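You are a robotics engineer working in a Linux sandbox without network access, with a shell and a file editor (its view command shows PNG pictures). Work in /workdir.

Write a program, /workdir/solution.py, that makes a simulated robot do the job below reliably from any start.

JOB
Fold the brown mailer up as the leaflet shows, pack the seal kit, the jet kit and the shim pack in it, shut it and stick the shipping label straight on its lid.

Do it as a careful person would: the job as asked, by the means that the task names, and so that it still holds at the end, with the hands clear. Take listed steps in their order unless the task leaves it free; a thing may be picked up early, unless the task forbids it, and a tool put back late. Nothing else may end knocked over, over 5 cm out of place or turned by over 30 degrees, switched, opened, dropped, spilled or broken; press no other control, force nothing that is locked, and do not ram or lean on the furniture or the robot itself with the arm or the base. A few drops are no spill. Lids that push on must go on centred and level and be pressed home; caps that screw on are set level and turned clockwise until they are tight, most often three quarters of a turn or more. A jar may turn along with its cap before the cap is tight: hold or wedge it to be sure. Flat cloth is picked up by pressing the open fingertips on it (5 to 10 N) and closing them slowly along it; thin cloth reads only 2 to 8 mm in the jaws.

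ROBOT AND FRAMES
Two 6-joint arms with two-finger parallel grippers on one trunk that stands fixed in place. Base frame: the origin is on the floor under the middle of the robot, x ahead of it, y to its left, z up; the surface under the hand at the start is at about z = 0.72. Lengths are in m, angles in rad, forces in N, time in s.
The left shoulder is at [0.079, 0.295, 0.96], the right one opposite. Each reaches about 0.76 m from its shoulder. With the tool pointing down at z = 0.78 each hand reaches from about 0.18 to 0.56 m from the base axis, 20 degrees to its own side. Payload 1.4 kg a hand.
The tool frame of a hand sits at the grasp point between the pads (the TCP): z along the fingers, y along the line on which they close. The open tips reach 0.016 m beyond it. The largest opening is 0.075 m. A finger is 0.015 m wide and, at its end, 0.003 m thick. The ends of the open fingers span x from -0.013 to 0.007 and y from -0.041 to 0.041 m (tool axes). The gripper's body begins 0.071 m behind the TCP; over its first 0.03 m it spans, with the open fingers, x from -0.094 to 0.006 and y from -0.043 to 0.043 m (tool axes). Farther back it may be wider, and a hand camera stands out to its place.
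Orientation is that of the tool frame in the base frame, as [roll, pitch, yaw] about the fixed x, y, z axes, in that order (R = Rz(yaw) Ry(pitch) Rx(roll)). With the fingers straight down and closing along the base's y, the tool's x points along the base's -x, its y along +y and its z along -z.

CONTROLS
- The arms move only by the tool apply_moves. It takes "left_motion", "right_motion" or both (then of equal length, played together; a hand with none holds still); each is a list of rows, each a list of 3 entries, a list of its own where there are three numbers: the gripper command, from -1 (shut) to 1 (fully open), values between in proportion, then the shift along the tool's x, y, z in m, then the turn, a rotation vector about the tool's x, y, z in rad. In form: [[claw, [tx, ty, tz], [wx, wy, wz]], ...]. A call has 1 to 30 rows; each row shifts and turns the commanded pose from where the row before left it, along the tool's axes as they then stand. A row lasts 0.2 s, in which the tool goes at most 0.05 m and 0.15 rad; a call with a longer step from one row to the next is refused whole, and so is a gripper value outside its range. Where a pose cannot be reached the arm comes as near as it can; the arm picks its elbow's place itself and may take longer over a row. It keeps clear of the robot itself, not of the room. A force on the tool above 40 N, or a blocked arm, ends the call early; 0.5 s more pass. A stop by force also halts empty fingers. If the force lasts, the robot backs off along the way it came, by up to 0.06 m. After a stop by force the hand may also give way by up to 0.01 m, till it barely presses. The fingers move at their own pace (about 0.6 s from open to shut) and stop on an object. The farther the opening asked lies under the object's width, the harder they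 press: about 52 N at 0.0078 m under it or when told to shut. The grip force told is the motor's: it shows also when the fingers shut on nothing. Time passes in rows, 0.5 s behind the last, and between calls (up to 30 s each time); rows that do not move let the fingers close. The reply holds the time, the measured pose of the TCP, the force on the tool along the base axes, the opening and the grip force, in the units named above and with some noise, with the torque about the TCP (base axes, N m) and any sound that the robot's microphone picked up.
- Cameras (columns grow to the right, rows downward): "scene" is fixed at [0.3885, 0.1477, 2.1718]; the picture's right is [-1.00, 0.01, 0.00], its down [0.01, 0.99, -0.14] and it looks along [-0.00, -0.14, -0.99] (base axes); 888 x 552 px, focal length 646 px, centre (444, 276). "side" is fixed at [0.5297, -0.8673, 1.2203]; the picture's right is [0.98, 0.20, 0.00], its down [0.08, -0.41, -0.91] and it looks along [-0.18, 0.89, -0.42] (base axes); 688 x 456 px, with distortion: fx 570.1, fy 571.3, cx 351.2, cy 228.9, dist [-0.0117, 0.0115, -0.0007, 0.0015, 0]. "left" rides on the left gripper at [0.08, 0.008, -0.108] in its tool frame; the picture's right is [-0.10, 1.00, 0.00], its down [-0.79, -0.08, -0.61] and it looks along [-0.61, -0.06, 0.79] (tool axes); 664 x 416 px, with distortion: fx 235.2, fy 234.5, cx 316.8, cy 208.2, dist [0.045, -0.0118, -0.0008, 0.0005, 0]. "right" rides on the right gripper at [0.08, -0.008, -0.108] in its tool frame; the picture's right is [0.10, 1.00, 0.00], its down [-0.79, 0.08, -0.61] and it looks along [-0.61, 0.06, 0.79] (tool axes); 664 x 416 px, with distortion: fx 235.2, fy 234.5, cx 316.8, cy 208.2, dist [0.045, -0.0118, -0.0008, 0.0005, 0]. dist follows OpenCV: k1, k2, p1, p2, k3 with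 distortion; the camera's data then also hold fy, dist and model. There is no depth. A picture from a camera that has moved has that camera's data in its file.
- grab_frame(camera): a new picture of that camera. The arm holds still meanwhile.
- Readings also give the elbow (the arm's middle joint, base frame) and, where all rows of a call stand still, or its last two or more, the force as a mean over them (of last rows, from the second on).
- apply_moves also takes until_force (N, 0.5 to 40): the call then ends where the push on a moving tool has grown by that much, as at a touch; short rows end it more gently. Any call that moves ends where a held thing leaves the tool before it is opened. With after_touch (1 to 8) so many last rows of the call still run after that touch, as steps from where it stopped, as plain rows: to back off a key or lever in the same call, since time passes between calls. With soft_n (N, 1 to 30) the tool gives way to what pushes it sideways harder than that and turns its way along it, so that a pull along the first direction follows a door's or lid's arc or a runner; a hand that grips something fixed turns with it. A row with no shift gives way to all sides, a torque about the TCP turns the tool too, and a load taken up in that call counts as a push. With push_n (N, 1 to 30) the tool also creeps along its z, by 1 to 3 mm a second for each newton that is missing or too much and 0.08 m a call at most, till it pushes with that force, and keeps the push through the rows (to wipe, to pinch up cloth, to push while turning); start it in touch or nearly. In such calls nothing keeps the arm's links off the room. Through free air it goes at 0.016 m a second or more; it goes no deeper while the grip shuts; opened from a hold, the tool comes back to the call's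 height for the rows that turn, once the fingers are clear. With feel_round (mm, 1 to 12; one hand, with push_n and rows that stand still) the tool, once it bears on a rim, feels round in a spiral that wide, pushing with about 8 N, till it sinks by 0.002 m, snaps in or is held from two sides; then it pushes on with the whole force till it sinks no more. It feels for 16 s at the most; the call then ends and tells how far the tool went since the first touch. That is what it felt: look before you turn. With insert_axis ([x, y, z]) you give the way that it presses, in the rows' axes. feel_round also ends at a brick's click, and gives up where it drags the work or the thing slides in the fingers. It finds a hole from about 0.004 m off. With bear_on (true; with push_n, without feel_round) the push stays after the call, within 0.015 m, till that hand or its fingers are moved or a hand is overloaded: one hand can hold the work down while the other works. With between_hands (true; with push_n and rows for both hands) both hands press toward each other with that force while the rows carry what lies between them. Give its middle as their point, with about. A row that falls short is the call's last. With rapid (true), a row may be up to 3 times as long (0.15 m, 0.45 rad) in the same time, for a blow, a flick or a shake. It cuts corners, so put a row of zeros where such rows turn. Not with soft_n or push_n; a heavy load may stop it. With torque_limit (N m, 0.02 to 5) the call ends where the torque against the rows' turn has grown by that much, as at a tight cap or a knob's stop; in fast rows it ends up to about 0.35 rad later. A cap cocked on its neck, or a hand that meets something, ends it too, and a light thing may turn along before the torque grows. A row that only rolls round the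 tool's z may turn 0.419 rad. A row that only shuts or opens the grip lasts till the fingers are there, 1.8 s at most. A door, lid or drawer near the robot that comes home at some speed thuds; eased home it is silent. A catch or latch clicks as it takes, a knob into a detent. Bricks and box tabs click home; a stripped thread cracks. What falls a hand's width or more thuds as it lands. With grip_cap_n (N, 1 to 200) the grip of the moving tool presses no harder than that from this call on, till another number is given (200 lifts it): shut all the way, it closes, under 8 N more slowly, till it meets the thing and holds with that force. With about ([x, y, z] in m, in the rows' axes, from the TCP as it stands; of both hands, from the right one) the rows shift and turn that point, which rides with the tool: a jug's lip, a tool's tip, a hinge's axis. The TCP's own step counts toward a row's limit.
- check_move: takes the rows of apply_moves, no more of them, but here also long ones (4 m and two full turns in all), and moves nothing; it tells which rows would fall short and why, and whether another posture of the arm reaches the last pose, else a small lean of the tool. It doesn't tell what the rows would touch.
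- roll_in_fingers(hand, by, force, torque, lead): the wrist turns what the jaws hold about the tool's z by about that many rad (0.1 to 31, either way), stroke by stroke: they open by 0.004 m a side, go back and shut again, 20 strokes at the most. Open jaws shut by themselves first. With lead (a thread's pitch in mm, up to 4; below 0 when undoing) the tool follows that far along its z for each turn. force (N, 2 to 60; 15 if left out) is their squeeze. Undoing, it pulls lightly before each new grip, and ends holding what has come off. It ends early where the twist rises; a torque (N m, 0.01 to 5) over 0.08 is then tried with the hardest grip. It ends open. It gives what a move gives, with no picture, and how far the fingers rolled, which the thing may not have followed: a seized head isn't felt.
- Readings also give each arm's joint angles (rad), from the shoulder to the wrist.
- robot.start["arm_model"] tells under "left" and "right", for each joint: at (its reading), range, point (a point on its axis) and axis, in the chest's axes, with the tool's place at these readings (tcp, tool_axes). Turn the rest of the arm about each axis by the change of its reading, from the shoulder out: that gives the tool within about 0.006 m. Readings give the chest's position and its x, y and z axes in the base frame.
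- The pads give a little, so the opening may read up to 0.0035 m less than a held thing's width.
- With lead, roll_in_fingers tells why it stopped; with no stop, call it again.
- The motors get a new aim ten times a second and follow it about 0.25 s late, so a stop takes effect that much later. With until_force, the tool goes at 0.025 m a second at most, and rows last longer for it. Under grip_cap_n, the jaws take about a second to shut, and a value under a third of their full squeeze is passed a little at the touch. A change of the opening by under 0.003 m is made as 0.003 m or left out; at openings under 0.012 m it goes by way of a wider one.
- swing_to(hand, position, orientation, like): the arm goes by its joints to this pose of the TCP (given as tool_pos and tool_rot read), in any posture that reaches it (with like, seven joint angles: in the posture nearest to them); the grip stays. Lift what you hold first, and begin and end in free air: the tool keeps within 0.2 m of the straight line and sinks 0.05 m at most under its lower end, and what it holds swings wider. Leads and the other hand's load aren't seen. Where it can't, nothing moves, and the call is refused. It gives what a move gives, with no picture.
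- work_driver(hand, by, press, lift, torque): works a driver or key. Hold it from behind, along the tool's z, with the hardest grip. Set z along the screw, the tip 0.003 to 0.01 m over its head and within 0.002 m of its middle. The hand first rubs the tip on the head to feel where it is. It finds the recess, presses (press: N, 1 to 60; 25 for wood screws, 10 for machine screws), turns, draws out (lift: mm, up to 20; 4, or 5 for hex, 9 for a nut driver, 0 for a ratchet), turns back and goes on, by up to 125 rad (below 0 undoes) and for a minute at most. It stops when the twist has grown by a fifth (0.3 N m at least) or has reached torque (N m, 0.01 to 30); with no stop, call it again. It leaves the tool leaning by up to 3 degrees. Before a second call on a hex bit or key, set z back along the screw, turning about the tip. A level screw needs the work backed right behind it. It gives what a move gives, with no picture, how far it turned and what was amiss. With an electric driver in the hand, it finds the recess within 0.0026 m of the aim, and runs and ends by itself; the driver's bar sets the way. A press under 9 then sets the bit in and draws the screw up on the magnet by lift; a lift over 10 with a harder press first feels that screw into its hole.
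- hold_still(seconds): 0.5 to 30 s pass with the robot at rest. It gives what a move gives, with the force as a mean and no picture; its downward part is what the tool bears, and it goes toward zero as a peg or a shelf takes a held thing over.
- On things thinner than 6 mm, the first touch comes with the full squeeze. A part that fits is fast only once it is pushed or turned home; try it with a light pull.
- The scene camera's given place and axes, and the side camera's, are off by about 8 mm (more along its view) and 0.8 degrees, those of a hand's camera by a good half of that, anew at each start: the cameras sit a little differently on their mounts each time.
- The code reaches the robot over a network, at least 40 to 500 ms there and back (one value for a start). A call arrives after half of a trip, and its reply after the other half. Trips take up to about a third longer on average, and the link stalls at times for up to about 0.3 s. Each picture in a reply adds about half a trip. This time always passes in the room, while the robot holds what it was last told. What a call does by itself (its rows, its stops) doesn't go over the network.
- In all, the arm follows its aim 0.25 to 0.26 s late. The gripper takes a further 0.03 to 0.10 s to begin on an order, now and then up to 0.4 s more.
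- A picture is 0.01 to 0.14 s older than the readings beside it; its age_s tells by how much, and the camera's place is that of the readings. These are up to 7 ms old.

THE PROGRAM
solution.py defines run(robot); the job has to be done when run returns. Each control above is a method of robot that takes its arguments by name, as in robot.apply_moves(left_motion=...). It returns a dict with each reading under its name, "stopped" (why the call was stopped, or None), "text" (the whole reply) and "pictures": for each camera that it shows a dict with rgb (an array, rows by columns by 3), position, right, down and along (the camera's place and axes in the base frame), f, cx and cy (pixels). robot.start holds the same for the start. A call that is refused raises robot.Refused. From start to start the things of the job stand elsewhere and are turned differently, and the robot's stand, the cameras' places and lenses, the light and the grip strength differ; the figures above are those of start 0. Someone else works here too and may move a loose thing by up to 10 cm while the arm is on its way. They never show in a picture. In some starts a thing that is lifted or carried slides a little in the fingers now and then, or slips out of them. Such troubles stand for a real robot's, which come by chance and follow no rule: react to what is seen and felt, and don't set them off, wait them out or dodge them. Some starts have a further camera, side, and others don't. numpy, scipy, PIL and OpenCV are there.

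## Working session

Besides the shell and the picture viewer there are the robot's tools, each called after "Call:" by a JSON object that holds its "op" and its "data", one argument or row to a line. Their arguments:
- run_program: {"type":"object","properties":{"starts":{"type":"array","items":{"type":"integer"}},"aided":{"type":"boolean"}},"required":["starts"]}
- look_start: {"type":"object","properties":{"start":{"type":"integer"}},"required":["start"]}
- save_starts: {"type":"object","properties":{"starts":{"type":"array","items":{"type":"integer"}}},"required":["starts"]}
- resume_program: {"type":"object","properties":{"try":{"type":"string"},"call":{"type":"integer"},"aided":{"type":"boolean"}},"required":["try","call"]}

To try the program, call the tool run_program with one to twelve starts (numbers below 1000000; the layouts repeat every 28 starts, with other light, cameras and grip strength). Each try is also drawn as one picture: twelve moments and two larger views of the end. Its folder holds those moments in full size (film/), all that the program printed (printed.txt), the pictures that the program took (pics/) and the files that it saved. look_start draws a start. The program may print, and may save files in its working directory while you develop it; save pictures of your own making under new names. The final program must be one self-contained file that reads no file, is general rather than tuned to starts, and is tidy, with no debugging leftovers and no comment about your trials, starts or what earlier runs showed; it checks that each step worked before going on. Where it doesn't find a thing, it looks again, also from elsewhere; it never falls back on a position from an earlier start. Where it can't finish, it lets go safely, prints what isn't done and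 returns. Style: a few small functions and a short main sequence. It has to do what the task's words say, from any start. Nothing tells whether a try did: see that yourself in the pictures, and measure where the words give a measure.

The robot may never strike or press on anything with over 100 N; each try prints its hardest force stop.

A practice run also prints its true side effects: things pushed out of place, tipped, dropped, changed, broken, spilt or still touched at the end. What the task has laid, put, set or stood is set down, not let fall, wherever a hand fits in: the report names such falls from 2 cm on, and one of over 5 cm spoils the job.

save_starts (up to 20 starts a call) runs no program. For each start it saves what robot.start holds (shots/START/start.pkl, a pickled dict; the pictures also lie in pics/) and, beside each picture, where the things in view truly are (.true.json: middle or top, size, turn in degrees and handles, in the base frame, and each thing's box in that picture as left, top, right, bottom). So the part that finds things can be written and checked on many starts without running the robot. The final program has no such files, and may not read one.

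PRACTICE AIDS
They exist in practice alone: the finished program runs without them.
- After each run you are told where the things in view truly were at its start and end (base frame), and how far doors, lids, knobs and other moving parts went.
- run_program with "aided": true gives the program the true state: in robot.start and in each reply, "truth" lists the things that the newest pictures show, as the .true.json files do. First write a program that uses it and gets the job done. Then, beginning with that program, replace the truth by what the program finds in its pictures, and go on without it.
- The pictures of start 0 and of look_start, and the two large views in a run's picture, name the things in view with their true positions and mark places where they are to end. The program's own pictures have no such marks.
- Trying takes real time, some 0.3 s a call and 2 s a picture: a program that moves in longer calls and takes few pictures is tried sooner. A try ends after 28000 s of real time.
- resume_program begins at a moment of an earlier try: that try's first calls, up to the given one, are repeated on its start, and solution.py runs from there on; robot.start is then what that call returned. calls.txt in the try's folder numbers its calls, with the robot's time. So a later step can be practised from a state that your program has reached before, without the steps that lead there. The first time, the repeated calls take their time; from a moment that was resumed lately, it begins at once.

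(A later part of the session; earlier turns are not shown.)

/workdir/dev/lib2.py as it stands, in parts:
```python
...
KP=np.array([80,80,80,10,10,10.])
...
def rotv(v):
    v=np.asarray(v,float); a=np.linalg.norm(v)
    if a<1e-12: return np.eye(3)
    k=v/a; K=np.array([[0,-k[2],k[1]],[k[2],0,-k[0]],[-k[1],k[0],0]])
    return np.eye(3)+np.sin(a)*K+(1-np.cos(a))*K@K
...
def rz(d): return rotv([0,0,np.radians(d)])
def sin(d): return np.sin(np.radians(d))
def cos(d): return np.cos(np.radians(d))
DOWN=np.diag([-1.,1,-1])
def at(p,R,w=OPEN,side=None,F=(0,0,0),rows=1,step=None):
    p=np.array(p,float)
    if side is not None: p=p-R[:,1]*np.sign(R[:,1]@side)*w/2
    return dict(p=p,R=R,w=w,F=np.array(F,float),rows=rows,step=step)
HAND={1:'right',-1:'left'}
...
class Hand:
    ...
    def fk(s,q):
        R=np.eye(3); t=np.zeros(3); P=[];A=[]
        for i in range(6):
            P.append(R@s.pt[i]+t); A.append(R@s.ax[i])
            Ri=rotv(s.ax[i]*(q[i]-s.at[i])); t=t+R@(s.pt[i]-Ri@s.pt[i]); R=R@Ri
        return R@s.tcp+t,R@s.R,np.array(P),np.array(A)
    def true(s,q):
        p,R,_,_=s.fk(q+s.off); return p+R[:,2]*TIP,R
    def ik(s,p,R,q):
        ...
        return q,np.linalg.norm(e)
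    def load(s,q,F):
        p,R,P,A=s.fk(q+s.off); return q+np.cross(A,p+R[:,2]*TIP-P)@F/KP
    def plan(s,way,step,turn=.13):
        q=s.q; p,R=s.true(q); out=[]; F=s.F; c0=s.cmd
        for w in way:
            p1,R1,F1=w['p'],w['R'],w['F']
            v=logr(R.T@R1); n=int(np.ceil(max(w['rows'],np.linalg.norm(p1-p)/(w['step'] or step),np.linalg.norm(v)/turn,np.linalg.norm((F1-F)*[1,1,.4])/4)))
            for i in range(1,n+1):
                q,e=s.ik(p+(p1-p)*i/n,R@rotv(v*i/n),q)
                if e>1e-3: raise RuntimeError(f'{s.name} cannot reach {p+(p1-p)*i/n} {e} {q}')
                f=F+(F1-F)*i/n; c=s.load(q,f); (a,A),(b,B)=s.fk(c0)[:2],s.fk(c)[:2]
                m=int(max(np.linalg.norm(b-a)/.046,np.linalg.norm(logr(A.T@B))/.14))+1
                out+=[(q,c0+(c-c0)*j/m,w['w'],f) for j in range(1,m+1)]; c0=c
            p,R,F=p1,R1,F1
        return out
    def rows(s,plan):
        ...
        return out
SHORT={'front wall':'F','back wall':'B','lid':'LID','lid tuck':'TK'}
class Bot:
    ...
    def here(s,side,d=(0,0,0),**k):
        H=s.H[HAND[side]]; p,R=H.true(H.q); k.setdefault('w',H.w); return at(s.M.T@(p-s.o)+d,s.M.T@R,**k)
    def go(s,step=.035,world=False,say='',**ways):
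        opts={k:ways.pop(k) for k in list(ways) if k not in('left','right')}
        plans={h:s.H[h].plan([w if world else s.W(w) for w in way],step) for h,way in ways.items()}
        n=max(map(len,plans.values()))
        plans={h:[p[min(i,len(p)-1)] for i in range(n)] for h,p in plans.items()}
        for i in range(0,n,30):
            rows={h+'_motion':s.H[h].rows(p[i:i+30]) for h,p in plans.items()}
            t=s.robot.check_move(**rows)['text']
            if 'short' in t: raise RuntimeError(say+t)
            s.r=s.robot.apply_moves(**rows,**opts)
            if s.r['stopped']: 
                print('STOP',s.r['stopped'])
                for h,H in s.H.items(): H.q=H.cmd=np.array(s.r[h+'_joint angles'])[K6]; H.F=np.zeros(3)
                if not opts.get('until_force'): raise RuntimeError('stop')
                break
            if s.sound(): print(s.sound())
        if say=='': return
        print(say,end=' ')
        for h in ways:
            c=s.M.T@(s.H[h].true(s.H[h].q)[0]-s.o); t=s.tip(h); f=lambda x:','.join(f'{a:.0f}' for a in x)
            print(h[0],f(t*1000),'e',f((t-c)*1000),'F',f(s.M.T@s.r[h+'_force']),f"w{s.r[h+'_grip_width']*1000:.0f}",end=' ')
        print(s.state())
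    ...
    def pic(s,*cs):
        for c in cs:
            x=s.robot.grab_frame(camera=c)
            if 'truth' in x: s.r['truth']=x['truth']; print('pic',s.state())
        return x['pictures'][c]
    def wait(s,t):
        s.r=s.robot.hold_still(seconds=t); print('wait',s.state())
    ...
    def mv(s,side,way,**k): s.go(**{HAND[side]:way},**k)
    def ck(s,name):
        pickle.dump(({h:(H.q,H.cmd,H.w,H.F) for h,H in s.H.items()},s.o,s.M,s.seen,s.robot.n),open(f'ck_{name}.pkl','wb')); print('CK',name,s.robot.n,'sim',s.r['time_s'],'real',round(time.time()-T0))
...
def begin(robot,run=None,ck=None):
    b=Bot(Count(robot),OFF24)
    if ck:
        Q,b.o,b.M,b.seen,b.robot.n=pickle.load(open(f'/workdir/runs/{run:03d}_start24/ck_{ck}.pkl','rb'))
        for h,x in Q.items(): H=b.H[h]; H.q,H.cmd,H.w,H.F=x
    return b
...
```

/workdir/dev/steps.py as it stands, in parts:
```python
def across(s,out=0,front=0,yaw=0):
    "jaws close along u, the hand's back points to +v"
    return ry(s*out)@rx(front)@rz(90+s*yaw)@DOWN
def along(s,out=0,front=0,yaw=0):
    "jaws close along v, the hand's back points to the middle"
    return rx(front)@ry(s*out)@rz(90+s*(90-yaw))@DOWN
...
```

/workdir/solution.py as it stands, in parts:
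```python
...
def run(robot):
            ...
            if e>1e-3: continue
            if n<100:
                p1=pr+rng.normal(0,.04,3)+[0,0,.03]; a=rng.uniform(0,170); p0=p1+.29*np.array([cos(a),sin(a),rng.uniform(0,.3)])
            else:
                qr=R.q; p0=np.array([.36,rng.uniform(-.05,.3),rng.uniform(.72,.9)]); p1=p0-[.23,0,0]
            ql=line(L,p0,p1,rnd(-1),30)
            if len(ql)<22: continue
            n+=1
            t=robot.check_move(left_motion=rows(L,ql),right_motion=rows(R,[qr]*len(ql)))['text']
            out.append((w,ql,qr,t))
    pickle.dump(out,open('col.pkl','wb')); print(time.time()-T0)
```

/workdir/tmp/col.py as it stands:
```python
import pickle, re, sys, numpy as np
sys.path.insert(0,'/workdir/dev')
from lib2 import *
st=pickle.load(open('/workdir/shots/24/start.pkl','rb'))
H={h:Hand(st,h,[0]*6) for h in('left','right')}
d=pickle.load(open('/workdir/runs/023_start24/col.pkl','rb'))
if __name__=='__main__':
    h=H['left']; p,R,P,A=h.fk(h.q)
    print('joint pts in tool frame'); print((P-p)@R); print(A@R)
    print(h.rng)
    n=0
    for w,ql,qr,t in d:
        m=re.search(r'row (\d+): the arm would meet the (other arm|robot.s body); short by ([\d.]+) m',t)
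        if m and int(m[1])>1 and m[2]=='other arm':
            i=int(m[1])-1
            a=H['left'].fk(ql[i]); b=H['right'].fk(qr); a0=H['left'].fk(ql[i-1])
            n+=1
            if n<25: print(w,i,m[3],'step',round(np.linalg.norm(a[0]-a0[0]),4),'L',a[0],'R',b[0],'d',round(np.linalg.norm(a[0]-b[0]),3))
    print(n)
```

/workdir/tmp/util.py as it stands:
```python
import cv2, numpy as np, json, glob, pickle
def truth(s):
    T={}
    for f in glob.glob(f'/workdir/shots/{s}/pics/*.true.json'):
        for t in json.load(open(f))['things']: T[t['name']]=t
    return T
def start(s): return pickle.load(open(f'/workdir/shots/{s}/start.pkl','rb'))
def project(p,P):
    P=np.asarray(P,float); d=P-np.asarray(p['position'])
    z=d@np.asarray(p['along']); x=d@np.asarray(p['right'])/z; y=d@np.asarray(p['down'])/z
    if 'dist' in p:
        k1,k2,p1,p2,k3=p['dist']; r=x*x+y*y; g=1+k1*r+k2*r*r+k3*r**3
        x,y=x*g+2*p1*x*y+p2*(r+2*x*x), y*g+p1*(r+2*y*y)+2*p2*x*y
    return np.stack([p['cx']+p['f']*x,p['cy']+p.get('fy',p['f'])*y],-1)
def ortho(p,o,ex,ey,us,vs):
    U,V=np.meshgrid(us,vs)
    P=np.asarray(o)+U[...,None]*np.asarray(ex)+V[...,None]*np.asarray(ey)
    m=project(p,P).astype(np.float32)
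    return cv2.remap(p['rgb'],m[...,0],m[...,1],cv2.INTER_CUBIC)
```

```bash
cd /workdir; cat runs/019_start24/printed.txt | cut -c1-220; cat runs/019_start24/calls.txt | cut -c1-150 | head -24; ls runs/019_start24/pics | head -30
```

```text
hold r 96,64,-2 e 6,-6,-5 F 1,-1,23 w75 l -222,0,141 e -2,0,1 F 0,-1,-0 w75 M0,0,2/0/0
inner push l -209,-0,6 e 5,-0,-0 F -8,5,-2 w75 M0,0,2/0/0
inner l -151,1,67 e -8,1,-2 F -4,-5,4 w75 M1,0,2/0/0 liw=68 lwt=14
off l -171,-1,96 e -2,-1,-4 F -0,-1,-3 w75 M1,0,2/0/0 liw=31 lwt=2
CK a 8 sim 13.6 real 39
ear push l -117,89,8 e 4,-1,2 F -7,-4,-0 w75 M1,0,2/0/0 lbe=3
ear l -78,90,55 e 2,0,-2 F -3,-3,2 w75 M1,0,2/0/0 lbe=73
off l -107,89,76 e 0,-1,-2 F 3,9,0 w75 M1,0,2/0/0 lbe=34
over l -74,91,27 e -7,1,3 F -2,-1,1 w0 M1,0,2/0/0 lbe=135
off l -125,87,113 e -1,-3,-5 F 1,3,-2 w0 M1,0,2/0/0 lbe=75
CK b 18 sim 30.0 real 97
front push l -69,-72,11 e -14,23,8 F -5,-10,0 w75 M-3,15,2/-5/0 F=3
front l -49,-28,60 e 6,18,-9 F -0,-2,1 w75 M-3,16,2/-5/0 F=-0
off l -56,-72,87 e -1,2,-3 F 3,3,-1 w75 M-3,16,2/-5/0
Traceback (most recent call last):
  File "solution.py", line 178, in run
    front(b,-1); b.pic('scene'); b.ck('c')
    ~~~~~^^^^^^
  File "solution.py", line 170, in front
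    b.mv(s,[at((s*.055,-.135,.09),R,0,rows=4),at((s*.055,-.135,.025),R,0),A(60,.05),A(90,.05),A(120,.05),A(over,.05),A(over,.05,rows=12)],step=.02,say='over')
    ~~~~^^^^^^^^^^^^^^^^^^^^^^^^^^^^^^^^^^^^^^^^^^^^^^^^^^^^^^^^^^^^^^^^^^^^^^^^^^^^^^^^^^^^^^^^^^^^^^^^^^^^^^^^^^^^^^^^^^^^^^^^^^^^^^^^^^^^^^^^^^^^^^^^^^^^^^
  File "solution.py", line 123, in mv
    def mv(s,side,way,**k): s.go(**{HAND[side]:way},**k)
                            ~~~~^^^^^^^^^^^^^^^^^^^^^^^^
  File "solution.py", line 92, in go
    if 'short' in t: raise RuntimeError(say+t)
                     ^^^^^^^^^^^^^^^^^^^^^^^^^
RuntimeError: overleft hand would fall short: row 5, 6, 7, 8 (row 5: the arm would meet the robot's body; short by 0.008 m and 0.0 rad; another posture of the arm reaches the last pose)
1 0.2 s check_move
2 5.6 s apply_moves
3 5.8 s check_move
4 8.6 s apply_moves
5 8.8 s check_move
6 12.4 s apply_moves
7 12.6 s check_move
8 13.6 s apply_moves
9 13.8 s check_move
10 17.0 s apply_moves
11 17.1 s check_move
12 20.2 s apply_moves
13 20.3 s check_move
14 21.6 s apply_moves
15 21.8 s check_move
16 28.2 s apply_moves
17 28.3 s check_move
18 30.0 s apply_moves
19 30.2 s check_move
20 34.0 s apply_moves
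21 34.2 s check_move
22 37.0 s apply_moves
23 37.1 s check_move
24 40.2 s apply_moves
000_left.json
000_left.png
000_right.json
000_right.png
000_scene.json
000_scene.png
000_side.json
000_side.png
```

```bash
cd /workdir; cat > tmp/col3.py <<'E'
"""fit capsule model of the controller's arm-arm check"""
from col import *
from scipy.optimize import least_squares
def frames(H,q):
    R=np.eye(3); t=np.zeros(3); o=[]
    for i in range(6):
        Ri=rotv(H.ax[i]*(q[i]-H.at[i])); t=t+R@(H.pt[i]-Ri@H.pt[i]); R=R@Ri; o.append((R,t))
    p,Rt,P,A=H.fk(q); c5=p+Rt@[-.044,0,-.1663]
    F5=np.c_[A[4],np.cross(A[5],A[4]),A[5]]          # link 5: x = j5 axis, z = j6 axis (up the hand)
    F4=np.c_[A[4],A[3],np.cross(A[4],A[3])]          # link 4
    e=(P[3]-P[2]); e-=A[3]*(e@A[3]); e/=np.linalg.norm(e); F3=np.c_[e,A[3],np.cross(e,A[3])]
    e=(P[2]-P[1]); e-=A[3]*(e@A[3]); e/=np.linalg.norm(e); F2=np.c_[e,A[3],np.cross(e,A[3])]
    ce=P[2]+A[3]*((P[3]-P[2])@A[3])
    return [(Rt,p),(F5,c5),(F4,c5),(F3,P[3]),(F2,ce)]
# frame, a, b, r, mirror(finger)
X0=[(0,[-.002,.002,.012],[-.01,.012,-.06],.008,1),(0,[-.006,.002,.008],[-.06,.012,-.05],.008,1),
    (0,[-.02,-.025,-.085],[-.02,.025,-.085],.025,0),(0,[-.075,-.025,-.08],[-.075,.025,-.08],.025,0),
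    (0,[-.044,0,-.10],[-.044,0,-.15],.03,0),(0,[.0,0,-.12],[.08,0,-.12],.015,0),
    (1,[-.03,0,0],[.03,0,0],.03,0),(2,[-.03,0,0],[-.07,0,0],.03,0),(2,[-.0395,-.02,.074],[-.0395,.02,.074],.035,0),
    (3,[0,0,0],[-.25,0,0],.035,0),(4,[0,0,0],[-.26,0,0],.04,0)]
x0=np.array([[*a,*b,r] for f,a,b,r,m in X0])
def caps(x,Fr,w):
    A=[];B=[];r=[]
    for (f,_,_,_,m),v in zip(X0,x):
        R,p=Fr[f]
        for s in((1,-1) if m else (1,)):
            o=np.array([0,w/2*m,0]); k=np.array([1,s,1])
            A.append(p+R@((v[:3]+o)*k)); B.append(p+R@((v[3:6]+o)*k)); r.append(v[6])
    return np.array(A),np.array(B),np.array(r)
def segd(a,b):
    p,d1=a[0][:,None],(a[1]-a[0])[:,None]; q,d2=b[0][None],(b[1]-b[0])[None]; r=p-q
    A=(d1*d1).sum(-1); E=(d2*d2).sum(-1); F=(d2*r).sum(-1); C=(d1*r).sum(-1); B=(d1*d2).sum(-1)
    s=np.clip((B*F-C*E)/(A*E-B*B+1e-12),0,1); t=np.clip((B*s+F)/E,0,1); s=np.clip((B*t-C)/A,0,1)
    return np.linalg.norm(r+s[...,None]*d1-t[...,None]*d2,axis=-1)-a[2][:,None]-b[2][None]
if __name__=='__main__':
    h=H['left']; Fr=frames(h,h.q); P=h.fk(h.q)[2]; print('j4 in link4',(P[3]-Fr[2][1])@Fr[2][0],'j5',(P[4]-Fr[2][1])@Fr[2][0])
    X0[8]=(2,[(P[3]-Fr[2][1])@Fr[2][0]][0]+[0,-.02,0],[(P[3]-Fr[2][1])@Fr[2][0]][0]+[0,.02,0],.035,0); x0[8,:3]=X0[8][1]; x0[8,3:6]=X0[8][2]
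    S=[]
    for w,ql,qr,t in d:
        m=re.search(r'row (\d+): the arm would meet the (other arm|robot.s body); short by ([\d.]+) m',t)
        fr=frames(H['right'],qr)
        if m and int(m[1])>1 and m[2]=='other arm':
            i=int(m[1])-1; f=min(1,float(m[3])/.0101); S.append((frames(h,ql[i]+(ql[i-1]-ql[i])*f),fr,w,1))
        elif not m and 'short' not in t: S+=[(frames(h,ql[k]),fr,w,0) for k in(-1,-6)]
    def res(x):
        x=x.reshape(x0.shape); o=[]
        for a,b,w,k in S:
            D=segd(caps(x,a,w),caps(x,b,w)).min(); o.append(D if k else min(D,0))
        return np.r_[o,.12*(x-x0).ravel()]
    r=least_squares(res,x0.ravel(),loss='soft_l1',f_scale=.004,max_nfev=40); x=r.x.reshape(x0.shape)
    e=res(r.x)[:len(S)]*1000; print(np.round(x*1000)); print('rms',e.std(),np.sort(e.round())[[0,1,2,3,-4,-3,-2,-1]]); np.save('caps.npy',x)
E
cd tmp; time python3 col3.py
```

```text
j4 in link4 [-0.    -0.     0.074] j5 [ 0.0395 -0.      0.    ]
[[  -4.   -1.    9.  -20.   20.  -70.    2.]
 [   6.   13.   -3.  -71.   14.  -49.    2.]
 [  -6.  -19.  -82.  -23.   28.  -87.   17.]
 [ -83.  -47.  -91.  -87.   19.  -89.    4.]
 [ -34.   -0. -101.  -41.    2. -150.    6.]
 [   0.   11. -119.   90.    2. -123.    1.]
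 [ -15.   11.   -1.   56.    1.    5.   36.]
 [ -31.   -2.    6.  -70.   15.   -6.   33.]
 [   3.  -20.   77.    2.   15.   71.   23.]
 [  -2.   23.    8. -247.  -31.   19.   39.]
 [  -0.   13.   -3. -260.   -5.    1.   48.]]
rms 4.6712480235879115 [-22. -15. -11. -11.  10.  11.  14.  16.]
real	1m34.884s
user	1m37.863s
sys	0m0.104s
```

```bash
cd /workdir/tmp; python3 - <<'E'
s=open('col3.py').read()
s=s.replace("(1,[-.03,0,0],[.03,0,0],.03,0),(2,[-.03,0,0],[-.07,0,0],.03,0),(2,[-.0395,-.02,.074],[-.0395,.02,.074],.035,0),","(1,[-.015,0,0],[.015,0,0],.03,0),(2,[.045,0,0],[.07,0,0],.032,0),(2,[0,-.02,.074],[0,.02,.074],.033,0),(2,[.05,0,0],[.03,0,.07],.02,0),")
s=s.replace("(0,[-.044,0,-.10],[-.044,0,-.15],.03,0)","(0,[-.044,0,-.10],[-.044,0,-.12],.02,0)")
s=s.replace("max_nfev=40","max_nfev=25")
open('col3.py','w').write(s)
E
(python3 col3.py > col3.out 2>&1 &) ; cd /workdir; python3 - <<'E'
s=open('dev/lib2.py').read()
s=s.replace('''def at(p,R,w=OPEN,side=None,F=(0,0,0),rows=1,step=None):
    p=np.array(p,float)
    if side is not None: p=p-R[:,1]*np.sign(R[:,1]@side)*w/2
    return dict(p=p,R=R,w=w,F=np.array(F,float),rows=rows,step=step)''','''def at(p,R,w=OPEN,side=None,F=(0,0,0),rows=1,step=None,grip=None):
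    y=0 if side is None else np.sign(R[:,1]@side)*w/2
    return dict(p=np.array(p,float)-R[:,1]*y,R=R,w=w if grip is None else grip,F=np.array(F,float),rows=rows,step=step,y=y)''')
s=s.replace('''    def load(s,q,F):
        p,R,P,A=s.fk(q+s.off); return q+np.cross(A,p+R[:,2]*TIP-P)@F/KP''','''    def load(s,q,F,y=0):
        p,R,P,A=s.fk(q+s.off); return q+np.cross(A,p+R@[0,y,TIP]-P)@F/KP''')
s=s.replace("c=s.load(q,f);","c=s.load(q,f,w['y']);")
open('dev/lib2.py','w').write(s)
E
cat >> dev/steps.py <<'E'
def hold2(b,s,u=.10,v=.03,lean=15,F=(0,0,-25)):
    R=across(s,lean)
    return [at((s*u,v,.13),R,0),at((s*u,v,.02),R,0),at((s*u,v,.003),R,0,step=.01),at((s*u,v,.003),R,0,F=F)]
def straddle(b,s,hinge,out,r,Rf,amax=48,press=12,cap=8):
    hinge=np.array(hinge,float); out=np.array(out,float)
    P=lambda d,z,l,**k:at(hinge+out*d+Z*z,Rf(l),OPEN,out,**k)
    b.mv(s,[P(r+.008,.10,6),P(r+.008,.012,6),P(r+.008,-.001,6,F=-3*Z,step=.008),P(r,-.001,6,F=-3*Z-3*out,rows=3),P(r,-.001,6,F=-3*Z-3*out,rows=2)],say='edge')
    Q=lambda w,l,**k:at(hinge+out*(r-OPEN)+Z*.0027,Rf(l),w,-out,**k)
    b.mv(s,[Q(OPEN,-2,F=-press*Z-1*out,rows=4)],say='press')
    b.mv(s,[Q(OPEN,-2,F=-press*Z,grip=0,rows=4)],say='shut',grip_cap_n=cap)
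    for l in(-16,-32,-amax): b.mv(s,[Q(OPEN,l,F=-press*Z,grip=0)],say='turn',grip_cap_n=cap)
    b.wait(1.5)
    b.mv(s,[Q(OPEN,-amax,F=-press*Z,rows=3),Q(OPEN,-amax,rows=2)],say='open',grip_cap_n=200)
    b.mv(s,[b.here(s,(0,0,.02)),P(r+.01,.07,0)],say='off')
E
dev/mk <<'E'
def run(robot):
    b=begin(robot,19,'b')
    b.mv(1,[b.here(1,rows=3),b.here(1,(0,0,.05))])
    R=along(1,15); b.mv(1,[at((.14,0,.05),R),at((.14,0,.003),R,step=.012),at((.14,0,.003),R,F=(0,0,-22))],say='hold')
    b.mv(-1,[b.here(-1,(0,0,.02),w=OPEN,rows=3)])
    straddle(b,-1,(-.055,-.0615,0),-V,.071,lambda l:along(-1,10,l)); b.pic('scene','side'); b.ck('c')
E
sleep 60; cat tmp/col3.out
```

```text
['turn l -494,-248,236', 'turn l -494,-248,236', '']
['run:204', 'straddle:195', 'mv:128', 'go:87', 'plan:58'] RuntimeError('left cannot reach [0.3018 0.0486 0.7479] 0.014130126812176161 [ 0.667   1.2512  0.9368  1.5059  1.0625 -1.2452]')
mock time 17 calls 8
```

```bash
cd /workdir; cat tmp/col3.out; cat > tmp/a.py <<'E'
import sys; sys.path.insert(0,'dev')
exec(open('dev/lib2.py').read()); exec(open('dev/steps.py').read())
st=pickle.load(open('/workdir/shots/24/start.pkl','rb'))
H=Hand(st,'left',[0]*6)
for cx,cy,yaw in((.377,-.019,-99),(.36,-.05,-90),(.36,-.15,-90),(.36,-.05,-70)):
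  for u in(-.055,0):
    M=rz(yaw); o=np.array([cx,cy,.72]); res=[]
    for out in(-20,-10,0,10,20,30):
        q=H.q; last=None
        for l in range(0,-75,-3):
            w=at((u,-.0575,.003),along(-1,out,l),OPEN,V); q,e=H.ik(o+M@w['p'],M@w['R'],q)
            if e>1e-3: break
            last=l
        res.append(last)
    print(cx,cy,yaw,u,res)
E
python3 tmp/a.py
```

```text
j4 in link4 [-0.    -0.     0.074] j5 [ 0.0395 -0.      0.    ]
[[  -3.    2.    7.  -21.   27.  -74.    1.]
 [  -5.    2.    7.  -59.   24.  -65.    1.]
 [ -26.  -17.  -91.  -20.   28.  -81.   21.]
 [ -85.  -48.  -74.  -94.   17.  -85.    5.]
 [ -44.    1. -100.  -41.    2. -120.   14.]
 [   1.    8. -120.   93.   -1. -119.    3.]
 [ -60.    6.   -7.   23.    5.  -13.   39.]
 [  46.    5.   -0.   65.   -8.    2.   30.]
 [   1.  -19.   76.    7.   23.   71.   26.]
 [  49.   -0.   -0.   28.   -1.   69.   16.]
 [  -2.   16.    3. -247.  -29.   23.   41.]
 [  -1.   16.   -3. -259.   -9.   -0.   47.]]
rms 4.897439981455231 [-20. -15. -12. -12.  11.  12.  13.  18.]
0.377 -0.019 -99 -0.055 [-24, -30, -36, -39, -45, -48]
0.377 -0.019 -99 0 [-15, -24, -30, -36, -42, -48]
0.36 -0.05 -90 -0.055 [-21, -30, -39, -45, -51, -57]
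0.36 -0.05 -90 0 [-3, -18, -30, -39, -48, -57]
0.36 -0.15 -90 -0.055 [None, -6, -21, -33, -45, -54]
0.36 -0.15 -90 0 [None, None, 0, -18, -33, -48]
0.36 -0.05 -70 -0.055 [-15, -36, -51, -60, -69, -72]
0.36 -0.05 -70 0 [None, -12, -36, -54, -66, -72]
```

```bash
cd /workdir; dev/mk <<'E'
def run(robot):
    b=begin(robot,19,'b')
    b.mv(1,[b.here(1,rows=3),b.here(1,(0,0,.05))])
    R=along(1,15); b.mv(1,[at((.14,0,.05),R),at((.14,0,.003),R,step=.012),at((.14,0,.003),R,F=(0,0,-22))],say='hold')
    b.mv(-1,[b.here(-1,(0,0,.02),w=OPEN,rows=3)])
    straddle(b,-1,(-.06,-.0615,0),-V,.071,lambda l:along(-1,24,l),42); b.pic('scene','side'); b.ck('c')
E
```

```text
mock time 26 calls 11
```

Call:
{"op": "resume_program", "data": {
  "try": "019_start24",
  "call": 18,
  "aided": true
}}

```text
start 24: the program ran to its end; ended at 57 s after 25 calls; force stops 0; side effects: post box right side is still touched; picture: runs/024_start24/film.png
truly, at the start (base frame, m): brown mailer middle [0.377, -0.019, 0.721], turned -99.0 degrees; seal kit middle [0.435, 0.419, 0.74], turned -98.0 degrees; brown mailer inside top [0.381, -0.02, 0.723], turned -99.0 degrees; jet kit middle [0.593, 0.397, 0.74], turned -98.0 degrees; shim pack middle [0.514, 0.408, 0.74], turned -98.0 degrees; shipping label middle [0.529, -0.328, 0.795], turned -68.0 degrees; label feeder middle [0.564, -0.314, 0.757], turned -68.0 degrees; brown mailer right inner wall middle [0.344, -0.233, 0.721], turned to 0.0 degrees (shut 90.0, open 0.0); brown mailer right wall top middle [0.35, -0.195, 0.721], turned to 0.0 degrees (shut 90.0, open 0.0); brown mailer right outer wall middle [0.356, -0.157, 0.721], turned to 0.0 degrees (shut 90.0, open 0.0); brown mailer right back ear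 middle [0.452, -0.16, 0.721], turned to 0.0 degrees (shut 90.0, open 0.0); brown mailer right lid wing middle [0.55, -0.166, 0.721], turned to 0.0 degrees (shut 90.0, open 0.0); brown mailer right front ear middle [0.263, -0.131, 0.721], turned to -0.0 degrees (shut 90.0, open 0.0); parts order board middle [0.512, 0.398, 0.734], turned 172.0 degrees; brown mailer left inner wall middle [0.41, 0.194, 0.721], turned to 0.0 degrees (shut 90.0, open 0.0)
truly, at the end (base frame, m): brown mailer middle [0.377, -0.019, 0.721], turned -98.0 degrees; seal kit middle [0.435, 0.419, 0.74], turned -98.0 degrees; brown mailer inside top [0.381, -0.02, 0.723], turned -98.0 degrees; jet kit middle [0.593, 0.397, 0.74], turned -98.0 degrees; shim pack middle [0.514, 0.408, 0.74], turned -98.0 degrees; shipping label middle [0.529, -0.328, 0.795], turned -68.0 degrees; brown mailer right outer wall middle [0.356, -0.157, 0.721], turned to -0.0 degrees (shut 90.0, open 0.0); brown mailer right wall top middle [0.35, -0.195, 0.721], turned to 0.2 degrees (shut 90.0, open 0.0); brown mailer right inner wall middle [0.345, -0.233, 0.722], turned to -0.0 degrees (shut 90.0, open 0.0); brown mailer right back ear middle [0.452, -0.16, 0.722], turned to 0.0 degrees (shut 90.0, open 0.0); brown mailer left front ear middle [0.301, 0.121, 0.722], turned to 0.0 degrees (shut 90.0, open 0.0); brown mailer right front ear middle [0.263, -0.132, 0.722], turned to 0.0 degrees (shut 90.0, open 0.0); brown mailer front wall middle [0.281, -0.005, 0.721], turned to 0.0 degrees (shut 90.0, open 0.0); brown mailer left outer wall middle [0.397, 0.118, 0.721], turned to -0.0 degrees (shut 90.0, open 0.0); brown mailer left wall top middle [0.403, 0.156, 0.722], turned to 2.0 degrees (shut 90.0, open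 0.0); brown mailer back wall middle [0.473, -0.034, 0.721], turned to -0.0 degrees (shut 90.0, open 0.0)
truly, parts that move: brown mailer right inner wall turns from 90 (shut) to 0 (open) degrees: 0 at the start, 0 to 0 on the way, -0 at the end; brown mailer right wall top turns from 90 (shut) to 0 (open) degrees: 0 at the start, 0 to 0.2 on the way, 0.2 at the end; brown mailer right outer wall turns from 90 (shut) to 0 (open) degrees: 0 at the start, 0 to 0 on the way, -0 at the end; brown mailer right back ear turns from 90 (shut) to 0 (open) degrees: 0 at the start, 0 to 0 on the way, 0 at the end; brown mailer right lid wing turns from 90 (shut) to 0 (open) degrees: 0 at the start, 0 to 0 on the way, 0 at the end; brown mailer right front ear turns from 90 (shut) to 0 (open) degrees: -0 at the start, -0 to -0 on the way, 0 at the end; brown mailer left inner wall turns from 90 (shut) to 0 (open) degrees: 0 at the start, 0 to 30.9 on the way, 30.8 at the end; brown mailer back wall turns from 90 (shut) to 0 (open) degrees: -0 at the start, -0 to -0 on the way, -0 at the end
hold r 143,-4,-0 e 3,-4,-3 F 1,-0,20 w75 M1,0,2/0/0
edge l -64,-99,5 e -4,-4,2 F -3,-5,9 w75 M1,0,2/0/0
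press l -64,-102,4 e -4,-7,0 F -1,-3,14 w75 M1,0,1/0/0
shut l -63,-94,4 e -3,1,-0 F -0,-2,14 w53 M1,0,1/0/0
turn l -64,-86,7 e -4,7,-6 F -2,-3,11 w35 M1,0,1/0/0
turn l -63,-74,4 e -3,15,-18 F 2,7,5 w0 M0,0,1/1/0
turn l -64,-73,4 e -4,13,-23 F -1,-3,7 w0 M0,0,1/1/0
wait M0,0,1/1/0
open l -63,-99,32 e -3,-14,5 F -2,-4,2 w75 M0,0,1/1/0
off l -61,-105,69 e -1,0,-1 F 1,2,-0 w75 M0,0,1/1/0
pic M0,0,1/1/0
pic M0,0,1/1/0
CK c 43 sim 56.0 real 96
```

```bash
cd /workdir; python3 - <<'E'
s=open('dev/steps.py').read()
s=s.replace('''    b.mv(s,[Q(OPEN,-2,F=-press*Z-1*out,rows=4)],say='press')
    b.mv(s,[Q(OPEN,-2,F=-press*Z,grip=0,rows=4)],say='shut',grip_cap_n=cap)''','''    C=lambda **k:dict(Q(OPEN,2,**k),y=0)
    b.mv(s,[C(F=-1.4*press*Z-2*out,rows=4)],say='press')
    b.mv(s,[C(F=-1.4*press*Z,grip=0,rows=4)],say='shut',grip_cap_n=cap)''')
open('dev/steps.py','w').write(s)
s=open('dev/lib2.py').read()
s=s.replace("p,R=s.true(q); out=[]; F=s.F; c0=s.cmd","p,R=s.true(q); out=[]; F=s.F; c0=s.cmd; y=getattr(s,'y',0)")
s=s.replace("c=s.load(q,f,w['y']);","c=s.load(q,f,y+(w['y']-y)*i/n);")
s=s.replace("p,R,F=p1,R1,F1\n","p,R,F=p1,R1,F1; y=s.y=w['y']\n")
open('dev/lib2.py','w').write(s)
E
dev/mk <<'E'
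def run(robot):
    b=begin(robot,19,'b')
    b.mv(1,[b.here(1,rows=3),b.here(1,(0,0,.05))])
    R=along(1,15); b.mv(1,[at((.14,0,.05),R),at((.14,0,.003),R,step=.012),at((.14,0,.003),R,F=(0,0,-22))],say='hold')
    b.mv(-1,[b.here(-1,(0,0,.02),w=OPEN,rows=3)])
    straddle(b,-1,(-.06,-.0615,0),-V,.071,lambda l:along(-1,8+max(0,-l)*.4,l),42); b.pic('scene','side'); b.ck('c')
E
```

```text
mock time 26 calls 11
```

Call:
{"op": "resume_program", "data": {
  "try": "019_start24",
  "call": 18,
  "aided": true
}}

```text
start 24: the program ran to its end; ended at 58 s after 25 calls; force stops 0; side effects: post box right side is still touched; picture: runs/025_start24/film.png
truly, at the start (base frame, m): brown mailer middle [0.377, -0.019, 0.721], turned -99.0 degrees; seal kit middle [0.435, 0.419, 0.74], turned -98.0 degrees; brown mailer inside top [0.381, -0.02, 0.723], turned -99.0 degrees; jet kit middle [0.593, 0.397, 0.74], turned -98.0 degrees; shim pack middle [0.514, 0.408, 0.74], turned -98.0 degrees; shipping label middle [0.529, -0.328, 0.795], turned -68.0 degrees; label feeder middle [0.564, -0.314, 0.757], turned -68.0 degrees; brown mailer right inner wall middle [0.344, -0.233, 0.721], turned to 0.0 degrees (shut 90.0, open 0.0); brown mailer right wall top middle [0.35, -0.195, 0.721], turned to 0.0 degrees (shut 90.0, open 0.0); brown mailer right outer wall middle [0.356, -0.157, 0.721], turned to 0.0 degrees (shut 90.0, open 0.0); brown mailer right back ear middle [0.452, -0.16, 0.721], turned to 0.0 degrees (shut 90.0, open 0.0); brown mailer right lid wing middle [0.55, -0.166, 0.721], turned to 0.0 degrees (shut 90.0, open 0.0); brown mailer right front ear middle [0.263, -0.131, 0.721], turned to -0.0 degrees (shut 90.0, open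 0.0); parts order board middle [0.512, 0.398, 0.734], turned 172.0 degrees; brown mailer left inner wall middle [0.41, 0.194, 0.721], turned to 0.0 degrees (shut 90.0, open 0.0)
truly, at the end (base frame, m): brown mailer middle [0.377, -0.02, 0.721], turned -99.0 degrees; seal kit middle [0.435, 0.419, 0.74], turned -98.0 degrees; brown mailer inside top [0.381, -0.02, 0.723], turned -99.0 degrees; jet kit middle [0.593, 0.397, 0.74], turned -98.0 degrees; shim pack middle [0.514, 0.408, 0.74], turned -98.0 degrees; shipping label middle [0.529, -0.328, 0.795], turned -68.0 degrees; brown mailer right outer wall middle [0.356, -0.157, 0.721], turned to -0.0 degrees (shut 90.0, open 0.0); brown mailer right wall top middle [0.35, -0.195, 0.721], turned to 0.2 degrees (shut 90.0, open 0.0); brown mailer right inner wall middle [0.345, -0.233, 0.722], turned to -0.0 degrees (shut 90.0, open 0.0); brown mailer right back ear middle [0.453, -0.16, 0.722], turned to 0.0 degrees (shut 90.0, open 0.0); brown mailer left front ear middle [0.302, 0.121, 0.725], turned to 0.0 degrees (shut 90.0, open 0.0); brown mailer right front ear middle [0.263, -0.131, 0.725], turned to 0.0 degrees (shut 90.0, open 0.0); brown mailer front wall middle [0.282, -0.005, 0.725], turned to 5.4 degrees (shut 90.0, open 0.0); brown mailer left outer wall middle [0.398, 0.118, 0.722], turned to 0.0 degrees (shut 90.0, open 0.0); brown mailer back wall middle [0.473, -0.034, 0.721], turned to -0.0 degrees (shut 90.0, open 0.0); brown mailer left wall top middle [0.404, 0.156, 0.722], turned to 2.0 degrees (shut 90.0, open 0.0)
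truly, parts that move: brown mailer right inner wall turns from 90 (shut) to 0 (open) degrees: 0 at the start, 0 to 0 on the way, -0 at the end; brown mailer right wall top turns from 90 (shut) to 0 (open) degrees: 0 at the start, 0 to 0.2 on the way, 0.2 at the end; brown mailer right outer wall turns from 90 (shut) to 0 (open) degrees: 0 at the start, 0 to 0 on the way, -0 at the end; brown mailer right back ear turns from 90 (shut) to 0 (open) degrees: 0 at the start, 0 to 0 on the way, 0 at the end; brown mailer right lid wing turns from 90 (shut) to 0 (open) degrees: 0 at the start, 0 to 0 on the way, 0 at the end; brown mailer right front ear turns from 90 (shut) to 0 (open) degrees: -0 at the start, -0 to -0 on the way, 0 at the end; brown mailer left inner wall turns from 90 (shut) to 0 (open) degrees: 0 at the start, 0 to 30.9 on the way, 30.9 at the end; brown mailer back wall turns from 90 (shut) to 0 (open) degrees: -0 at the start, -0 to -0 on the way, -0 at the end
hold r 143,-4,-0 e 3,-4,-3 F 1,-0,20 w75 M1,0,2/0/0
edge l -62,-103,3 e -2,-7,0 F -2,-4,5 w75 M1,0,2/0/0
press l -61,-103,1 e -1,-8,-0 F 1,-3,17 w74 M1,0,1/0/0
shut l -61,-102,1 e -1,-8,-1 F 1,-5,14 w65 M1,0,1/0/0
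turn l -62,-100,13 e -2,-7,-0 F -0,-3,11 w64 M1,0,1/0/0 F=18
turn l -63,-87,12 e -3,3,-10 F 2,-0,9 w34 M1,0,1/0/0 F=4
turn l -64,-80,10 e -4,5,-18 F -0,-5,8 w14 M1,0,1/0/0
wait M1,0,1/0/0
open l -60,-97,34 e 0,-12,6 F -0,-1,1 w74 M1,0,1/0/0 F=5
off l -59,-105,69 e 1,0,-1 F 3,5,-1 w74 M1,0,1/0/0
pic M1,0,2/0/0
pic M1,0,1/0/0
CK c 43 sim 57.1 real 101
```

```bash
cd /workdir/tmp; cat > col4.py <<'E'
from col3 import *
x=np.load('caps.npy'); h=H['left']
def slab(c):
    t=np.linspace(0,1,9)[:,None,None]; P=c[0]+(c[1]-c[0])*t
    dx=P[...,0]-.15; dz=P[...,2]-.82
    D=np.where((dx<0)&(dz<0),np.maximum(dx,dz),np.hypot(np.maximum(dx,0),np.maximum(dz,0))).min(0)-c[2]
    return D[:-1]
if __name__=='__main__':
  o=[]
  for w,ql,qr,t in d:
    m=re.search(r'row (\d+): the arm would meet the (other arm|robot.s body); short by ([\d.]+) m',t)
    if m and int(m[1])>1 and m[2]!='other arm':
        i=int(m[1])-1; st_=np.linalg.norm(h.fk(ql[i])[0]-h.fk(ql[i-1])[0]); f=min(1,float(m[3])/st_); q=ql[i]+(ql[i-1]-ql[i])*f
        D=slab(caps(x,frames(h,q),w)); o.append((int(D.argmin()),round(D.min()*1000),m[3],h.fk(q)[0].round(2)))
  from itertools import groupby
  for k,g in groupby(sorted(o,key=lambda a:a[:2]),key=lambda x:x[0]): print(k,[x[1] for x in g])
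  print([a for a in o if a[1]>45][:10])
E
python3 col4.py
```

```text
0 [-1, 7, 14, 20, 23, 25, 26, 33, 42, 50]
1 [4, 5, 16, 20, 21, 26, 27, 27, 30, 34, 36, 37, 38, 41, 44, 45, 48, 50, 59, 79, 91, 107]
2 [44]
3 [25, 30, 31, 33, 34, 35, 39, 42]
4 [20, 22, 26, 38, 58]
5 [24]
7 [16, 28, 35, 49, 84]
[(7, 49, '0.012', array([0.27, 0.22, 0.8 ])), (0, 50, '0.004', array([0.18, 0.24, 0.87])), (7, 84, '0.007', array([0.24, 0.26, 0.85])), (1, 50, '0.004', array([0.21, 0.15, 0.87])), (1, 79, '0.011', array([0.2 , 0.24, 0.89])), (1, 107, '0.005', array([0.22, 0.28, 0.91])), (1, 91, '0.004', array([0.18, 0.27, 0.91])), (4, 58, '0.006', array([0.21, 0.24, 0.79])), (1, 59, '0.008', array([0.18, 0.27, 0.88])), (1, 48, '0.006', array([0.17, 0.3 , 0.87]))]
```

```bash
cd /workdir
cat >> dev/steps.py <<'E'
def side_point(s,al,ph,r,v=0):
    be=ph*np.interp(ph,[45,180],[.15,.5]); th=al+ph
    x=.0708*cos(al)+.0067*cos(al+be)+r*cos(th)+.00135*sin(th); z=.00135+.0708*sin(al)+.0067*sin(al+be)+r*sin(th)-.00135*cos(th)
    return np.array([s*(.1035+x),v,z])
def roll(b,s,v=-.01,fr=20):
    R=lambda l:across(s,l,fr); I=-s*U
    under=lambda al,ph:side_point(s,al,ph,.0695,v)-.022*(s*U*cos(55)+Z*sin(55))+s*U*.003
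    p=under(0,31)
    b.mv(s,[at(p+s*U*.04+Z*.09,R(25),0),at(p+s*U*.04,R(40),0),at(p,R(40),0,step=.015),at(under(12,36),R(40),0,step=.012),at(under(22,40),R(40),0,step=.012)],say='under')
    C=lambda al,ph,l,w,r=.05:at(side_point(s,al,ph,r,v)+s*U*.003*np.clip((180-al-ph)/60,0,1),R(l),w,I,step=.014)
    b.mv(s,[C(35,43,36,0),C(50,47,30,0),C(65,52,22,0)],say='up')
    b.mv(s,[C(78,58,15,.03),C(88,68,10,.06),C(90,85,8,OPEN)],say='over')
    b.mv(s,[C(90,105,6,OPEN),C(90,120,4,OPEN),C(90,135,0,.065)],say='down')
    b.mv(s,[at((s*.1005,v,.03),R(0),.014,rows=5)],say='in')
    b.mv(s,[at((s*.1005,v,.03),R(0),0,rows=5)],say='shut'); print(b.r['text'])
E
cat > dev/mock.py <<'E'
"""dry run of solution.py: kinematics and clearances only"""
import sys, runpy, numpy as np, io, contextlib, traceback
sys.path.insert(0,'/workdir/tmp')
from util import start, truth
from col3 import caps, frames, segd
from col4 import slab
X=np.load('/workdir/tmp/caps.npy')
s=int(sys.argv[1]); g=runpy.run_path('/workdir/solution.py'); warn=[]
def watch(b,plans,say):
    n=len(next(iter(plans.values()))); worst=(9,); ws=(9,)
    for i in range(n):
        c={h:caps(X,frames(H,plans[h][i][1] if h in plans else H.cmd),H.w) for h,H in b.H.items()}
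        D=segd(c['left'],c['right']); worst=min(worst,(round(D.min()*1000),i,*map(int,np.unravel_index(D.argmin(),D.shape))))  if D.min()<.009*1+.012 else worst
        for h in plans:
            D=slab(c[h]); ws=min(ws,(round(D.min()*1000),i,int(D.argmin()))) if D.min()<.035 else ws
    if len(worst)>1 or (len(worst)==1 and False): warn.append(f'{say} arm-arm {worst} of {n}')
    if len(ws)>1: warn.append(f'{say} slab {ws} of {n}')
class Mock:
    class Refused(Exception): pass
    def __init__(m):
        m.start=start(s); m.start['truth']=list(truth(s).values()); m.t=0; m.n=0; m.start['watch']=watch
        m.start['truth']=[t for t in m.start['truth'] if 'now' not in t]+[{'name':'brown mailer '+n,'now':45.} for n in ['front wall','back wall','lid','lid tuck']+[a+' '+b for a in('left','right') for b in('back ear','front ear','outer wall','wall top','inner wall','lid wing')]]
    def rep(m):
        r=dict(m.start); r['stopped']=None; r['text']=''; return r
    def apply_moves(m,**k):
        n=len(k.get('left_motion') or k.get('right_motion')); m.t+=.2*n+.8; m.n+=1
        for h in('left','right'):
            for row in k.get(h+'_motion') or []:
                assert np.linalg.norm(row[1])<=.05 and np.linalg.norm(row[2])<=.15,row
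        return m.rep()
    def check_move(m,**k): return m.rep()
    def grab_frame(m,camera): m.t+=1; return m.rep()
    def hold_still(m,seconds): m.t+=seconds; return m.rep()
m=Mock(); buf=io.StringIO()
try:
    with contextlib.redirect_stdout(buf): g['run'](m)
except Exception as e:
    print([l[:20] for l in buf.getvalue().split('\n')[-3:]]); print([f'{f.name}:{f.lineno}' for f in traceback.extract_tb(e.__traceback__)][1:],repr(e))
print('\n'.join(warn)); print('mock time',round(m.t),'calls',m.n)
E
sed -i 's/worst=(9,); ws=(9,)/worst=(999,); ws=(999,)/' dev/mock.py
python3 - <<'E'
s=open('/workdir/dev/lib2.py').read()
s=s.replace("        for i in range(0,n,30):\n","        if 'watch' in s.r: s.r['watch'](s,plans,say)\n        for i in range(0,n,30):\n")
open('/workdir/dev/lib2.py','w').write(s)
E
sed -i "s#np.load('caps.npy')#np.load('/workdir/tmp/caps.npy')#" tmp/col4.py
dev/mk <<'E'
def run(robot):
    b=begin(robot,19,'b')
    roll(b,-1); b.pic('left','side'); b.ck('c')
    b.mv(-1,[b.here(-1,w=.04,rows=4),b.here(-1,(0,0,.07),w=.04)],say='off'); b.wait(2); b.pic('side','scene')
E
```

```text
mock time 22 calls 7
```

Call:
{"op": "resume_program", "data": {
  "try": "019_start24",
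  "call": 18,
  "aided": true
}}

```text
start 24: the program ran to its end; ended at 50 s after 19 calls; force stops 0; side effects: post box is still touched; post box back is still touched; picture: runs/026_start24/film.png
truly, at the start (base frame, m): brown mailer middle [0.377, -0.019, 0.721], turned -99.0 degrees; seal kit middle [0.435, 0.419, 0.74], turned -98.0 degrees; brown mailer inside top [0.381, -0.02, 0.723], turned -99.0 degrees; jet kit middle [0.593, 0.397, 0.74], turned -98.0 degrees; shim pack middle [0.514, 0.408, 0.74], turned -98.0 degrees; shipping label middle [0.529, -0.328, 0.795], turned -68.0 degrees; label feeder middle [0.564, -0.314, 0.757], turned -68.0 degrees; brown mailer right inner wall middle [0.344, -0.233, 0.721], turned to 0.0 degrees (shut 90.0, open 0.0); brown mailer right wall top middle [0.35, -0.195, 0.721], turned to 0.0 degrees (shut 90.0, open 0.0); brown mailer right outer wall middle [0.356, -0.157, 0.721], turned to 0.0 degrees (shut 90.0, open 0.0); brown mailer right back ear middle [0.452, -0.16, 0.721], turned to 0.0 degrees (shut 90.0, open 0.0); brown mailer right lid wing middle [0.55, -0.166, 0.721], turned to 0.0 degrees (shut 90.0, open 0.0); brown mailer right front ear middle [0.263, -0.131, 0.721], turned to -0.0 degrees (shut 90.0, open 0.0); parts order board middle [0.512, 0.398, 0.734], turned 172.0 degrees; brown mailer left inner wall middle [0.41, 0.194, 0.721], turned to 0.0 degrees (shut 90.0, open 0.0)
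truly, at the end (base frame, m): brown mailer middle [0.377, -0.02, 0.722], turned -99.0 degrees; seal kit middle [0.435, 0.419, 0.74], turned -98.0 degrees; brown mailer inside top [0.381, -0.02, 0.723], turned -99.0 degrees; jet kit middle [0.593, 0.397, 0.74], turned -98.0 degrees; shim pack middle [0.514, 0.408, 0.74], turned -98.0 degrees; shipping label middle [0.529, -0.328, 0.795], turned -68.0 degrees; brown mailer right back ear middle [0.452, -0.16, 0.722], turned to 0.1 degrees (shut 90.0, open 0.0); brown mailer right outer wall middle [0.356, -0.157, 0.722], turned to 0.0 degrees (shut 90.0, open 0.0); brown mailer back wall middle [0.473, -0.034, 0.721], turned to -0.0 degrees (shut 90.0, open 0.0); brown mailer right wall top middle [0.35, -0.196, 0.722], turned to -0.0 degrees (shut 90.0, open 0.0); brown mailer left outer wall middle [0.398, 0.118, 0.722], turned to 1.5 degrees (shut 90.0, open 0.0); brown mailer right lid wing middle [0.55, -0.166, 0.722], turned to 0.1 degrees (shut 90.0, open 0.0); brown mailer left wall top middle [0.404, 0.156, 0.724], turned to 1.8 degrees (shut 90.0, open 0.0); brown mailer left front ear middle [0.302, 0.121, 0.722], turned to -0.0 degrees (shut 90.0, open 0.0); brown mailer left back ear middle [0.488, 0.072, 0.748], turned to 74.7 degrees (shut 90.0, open 0.0); brown mailer left inner wall middle [0.409, 0.188, 0.743], turned to 30.8 degrees (shut 90.0, open 0.0)
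truly, parts that move: brown mailer right inner wall turns from 90 (shut) to 0 (open) degrees: 0 at the start, 0 to 0 on the way, -0 at the end; brown mailer right wall top turns from 90 (shut) to 0 (open) degrees: 0 at the start, 0 to 0 on the way, -0 at the end; brown mailer right outer wall turns from 90 (shut) to 0 (open) degrees: 0 at the start, 0 to 0.1 on the way, 0 at the end; brown mailer right back ear turns from 90 (shut) to 0 (open) degrees: 0 at the start, 0 to 0.1 on the way, 0.1 at the end; brown mailer right lid wing turns from 90 (shut) to 0 (open) degrees: 0 at the start, 0 to 0.1 on the way, 0.1 at the end; brown mailer right front ear turns from 90 (shut) to 0 (open) degrees: -0 at the start, -0 to -0 on the way, -0 at the end; brown mailer left inner wall turns from 90 (shut) to 0 (open) degrees: 0 at the start, 0 to 46.9 on the way, 30.8 at the end; brown mailer back wall turns from 90 (shut) to 0 (open) degrees: -0 at the start, -0 to -0 on the way, -0 at the end
under l -203,-9,70 e -3,1,-4 F -2,2,-1 w0 M1,0,2/0/0 liw=47 lwt=9 low=12
up l -118,-12,114 e -1,-2,-3 F -3,-2,0 w0 M1,0,2/0/0 low=2 liw=31 lwt=2
over l -90,-12,79 e -1,-2,0 F -2,-2,1 w75 M1,0,2/0/0
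down l -95,-11,43 e -1,-1,1 F -1,-1,1 w65 M1,0,2/0/0
in l -99,-9,32 e 1,1,2 F 0,-1,0 w14 M1,0,2/0/0
shut l -100,-10,31 e 1,-0,1 F 1,0,0 w0 M1,0,2/0/0
time_s: 44.2
left_tool_pos: [0.3792, 0.0778, 0.7687]
left_tool_rot: [3.133, 0.358, 2.89]
left_force: [-0.1, -0.9, 0.4]
left_mean force: [0.81, -0.57, 0.04]
left_moment: [0.02, 0.03, 0.0]
left_grip_width: 0.0
left_gripper_force: 36.2
left_joint angles: [0.628, 0.578, 0.0, 1.979, 0.253, 1.707, 0.354]
left_elbow: [0.1928, 0.204, 1.1811]
right_tool_pos: [0.4296, -0.1216, 0.7384]
right_tool_rot: [-3.115, 0.55, -1.656]
right_force: [-0.9, -0.3, 23.6]
right_mean force: [-0.22, 0.05, 22.93]
right_moment: [0.0, 0.1, -0.04]
right_grip_width: 0.0748
right_gripper_force: 0.1
right_joint angles: [0.344, 0.712, 0.0, 1.927, 0.227, 1.087, -1.065]
right_elbow: [0.2412, -0.235, 1.16]
left joints allow a turn about the tool's z of: [2.443, -1.745]
chest position: [-0.0003, 0.0001, 0.9601]
chest axes: [[1.0, 0.0, 0.0003], [0.0, 1.0, -0.0001], [-0.0003, 0.0001, 1.0]]
pic M1,0,2/0/0
pic M1,0,2/0/0
CK c 32 sim 44.2 real 57
off l -102,-12,97 e -1,-2,-3 F -0,1,-1 w40 M1,0,2/0/0
wait M1,0,2/0/0
pic M1,0,2/0/0
pic M1,0,2/0/0
```

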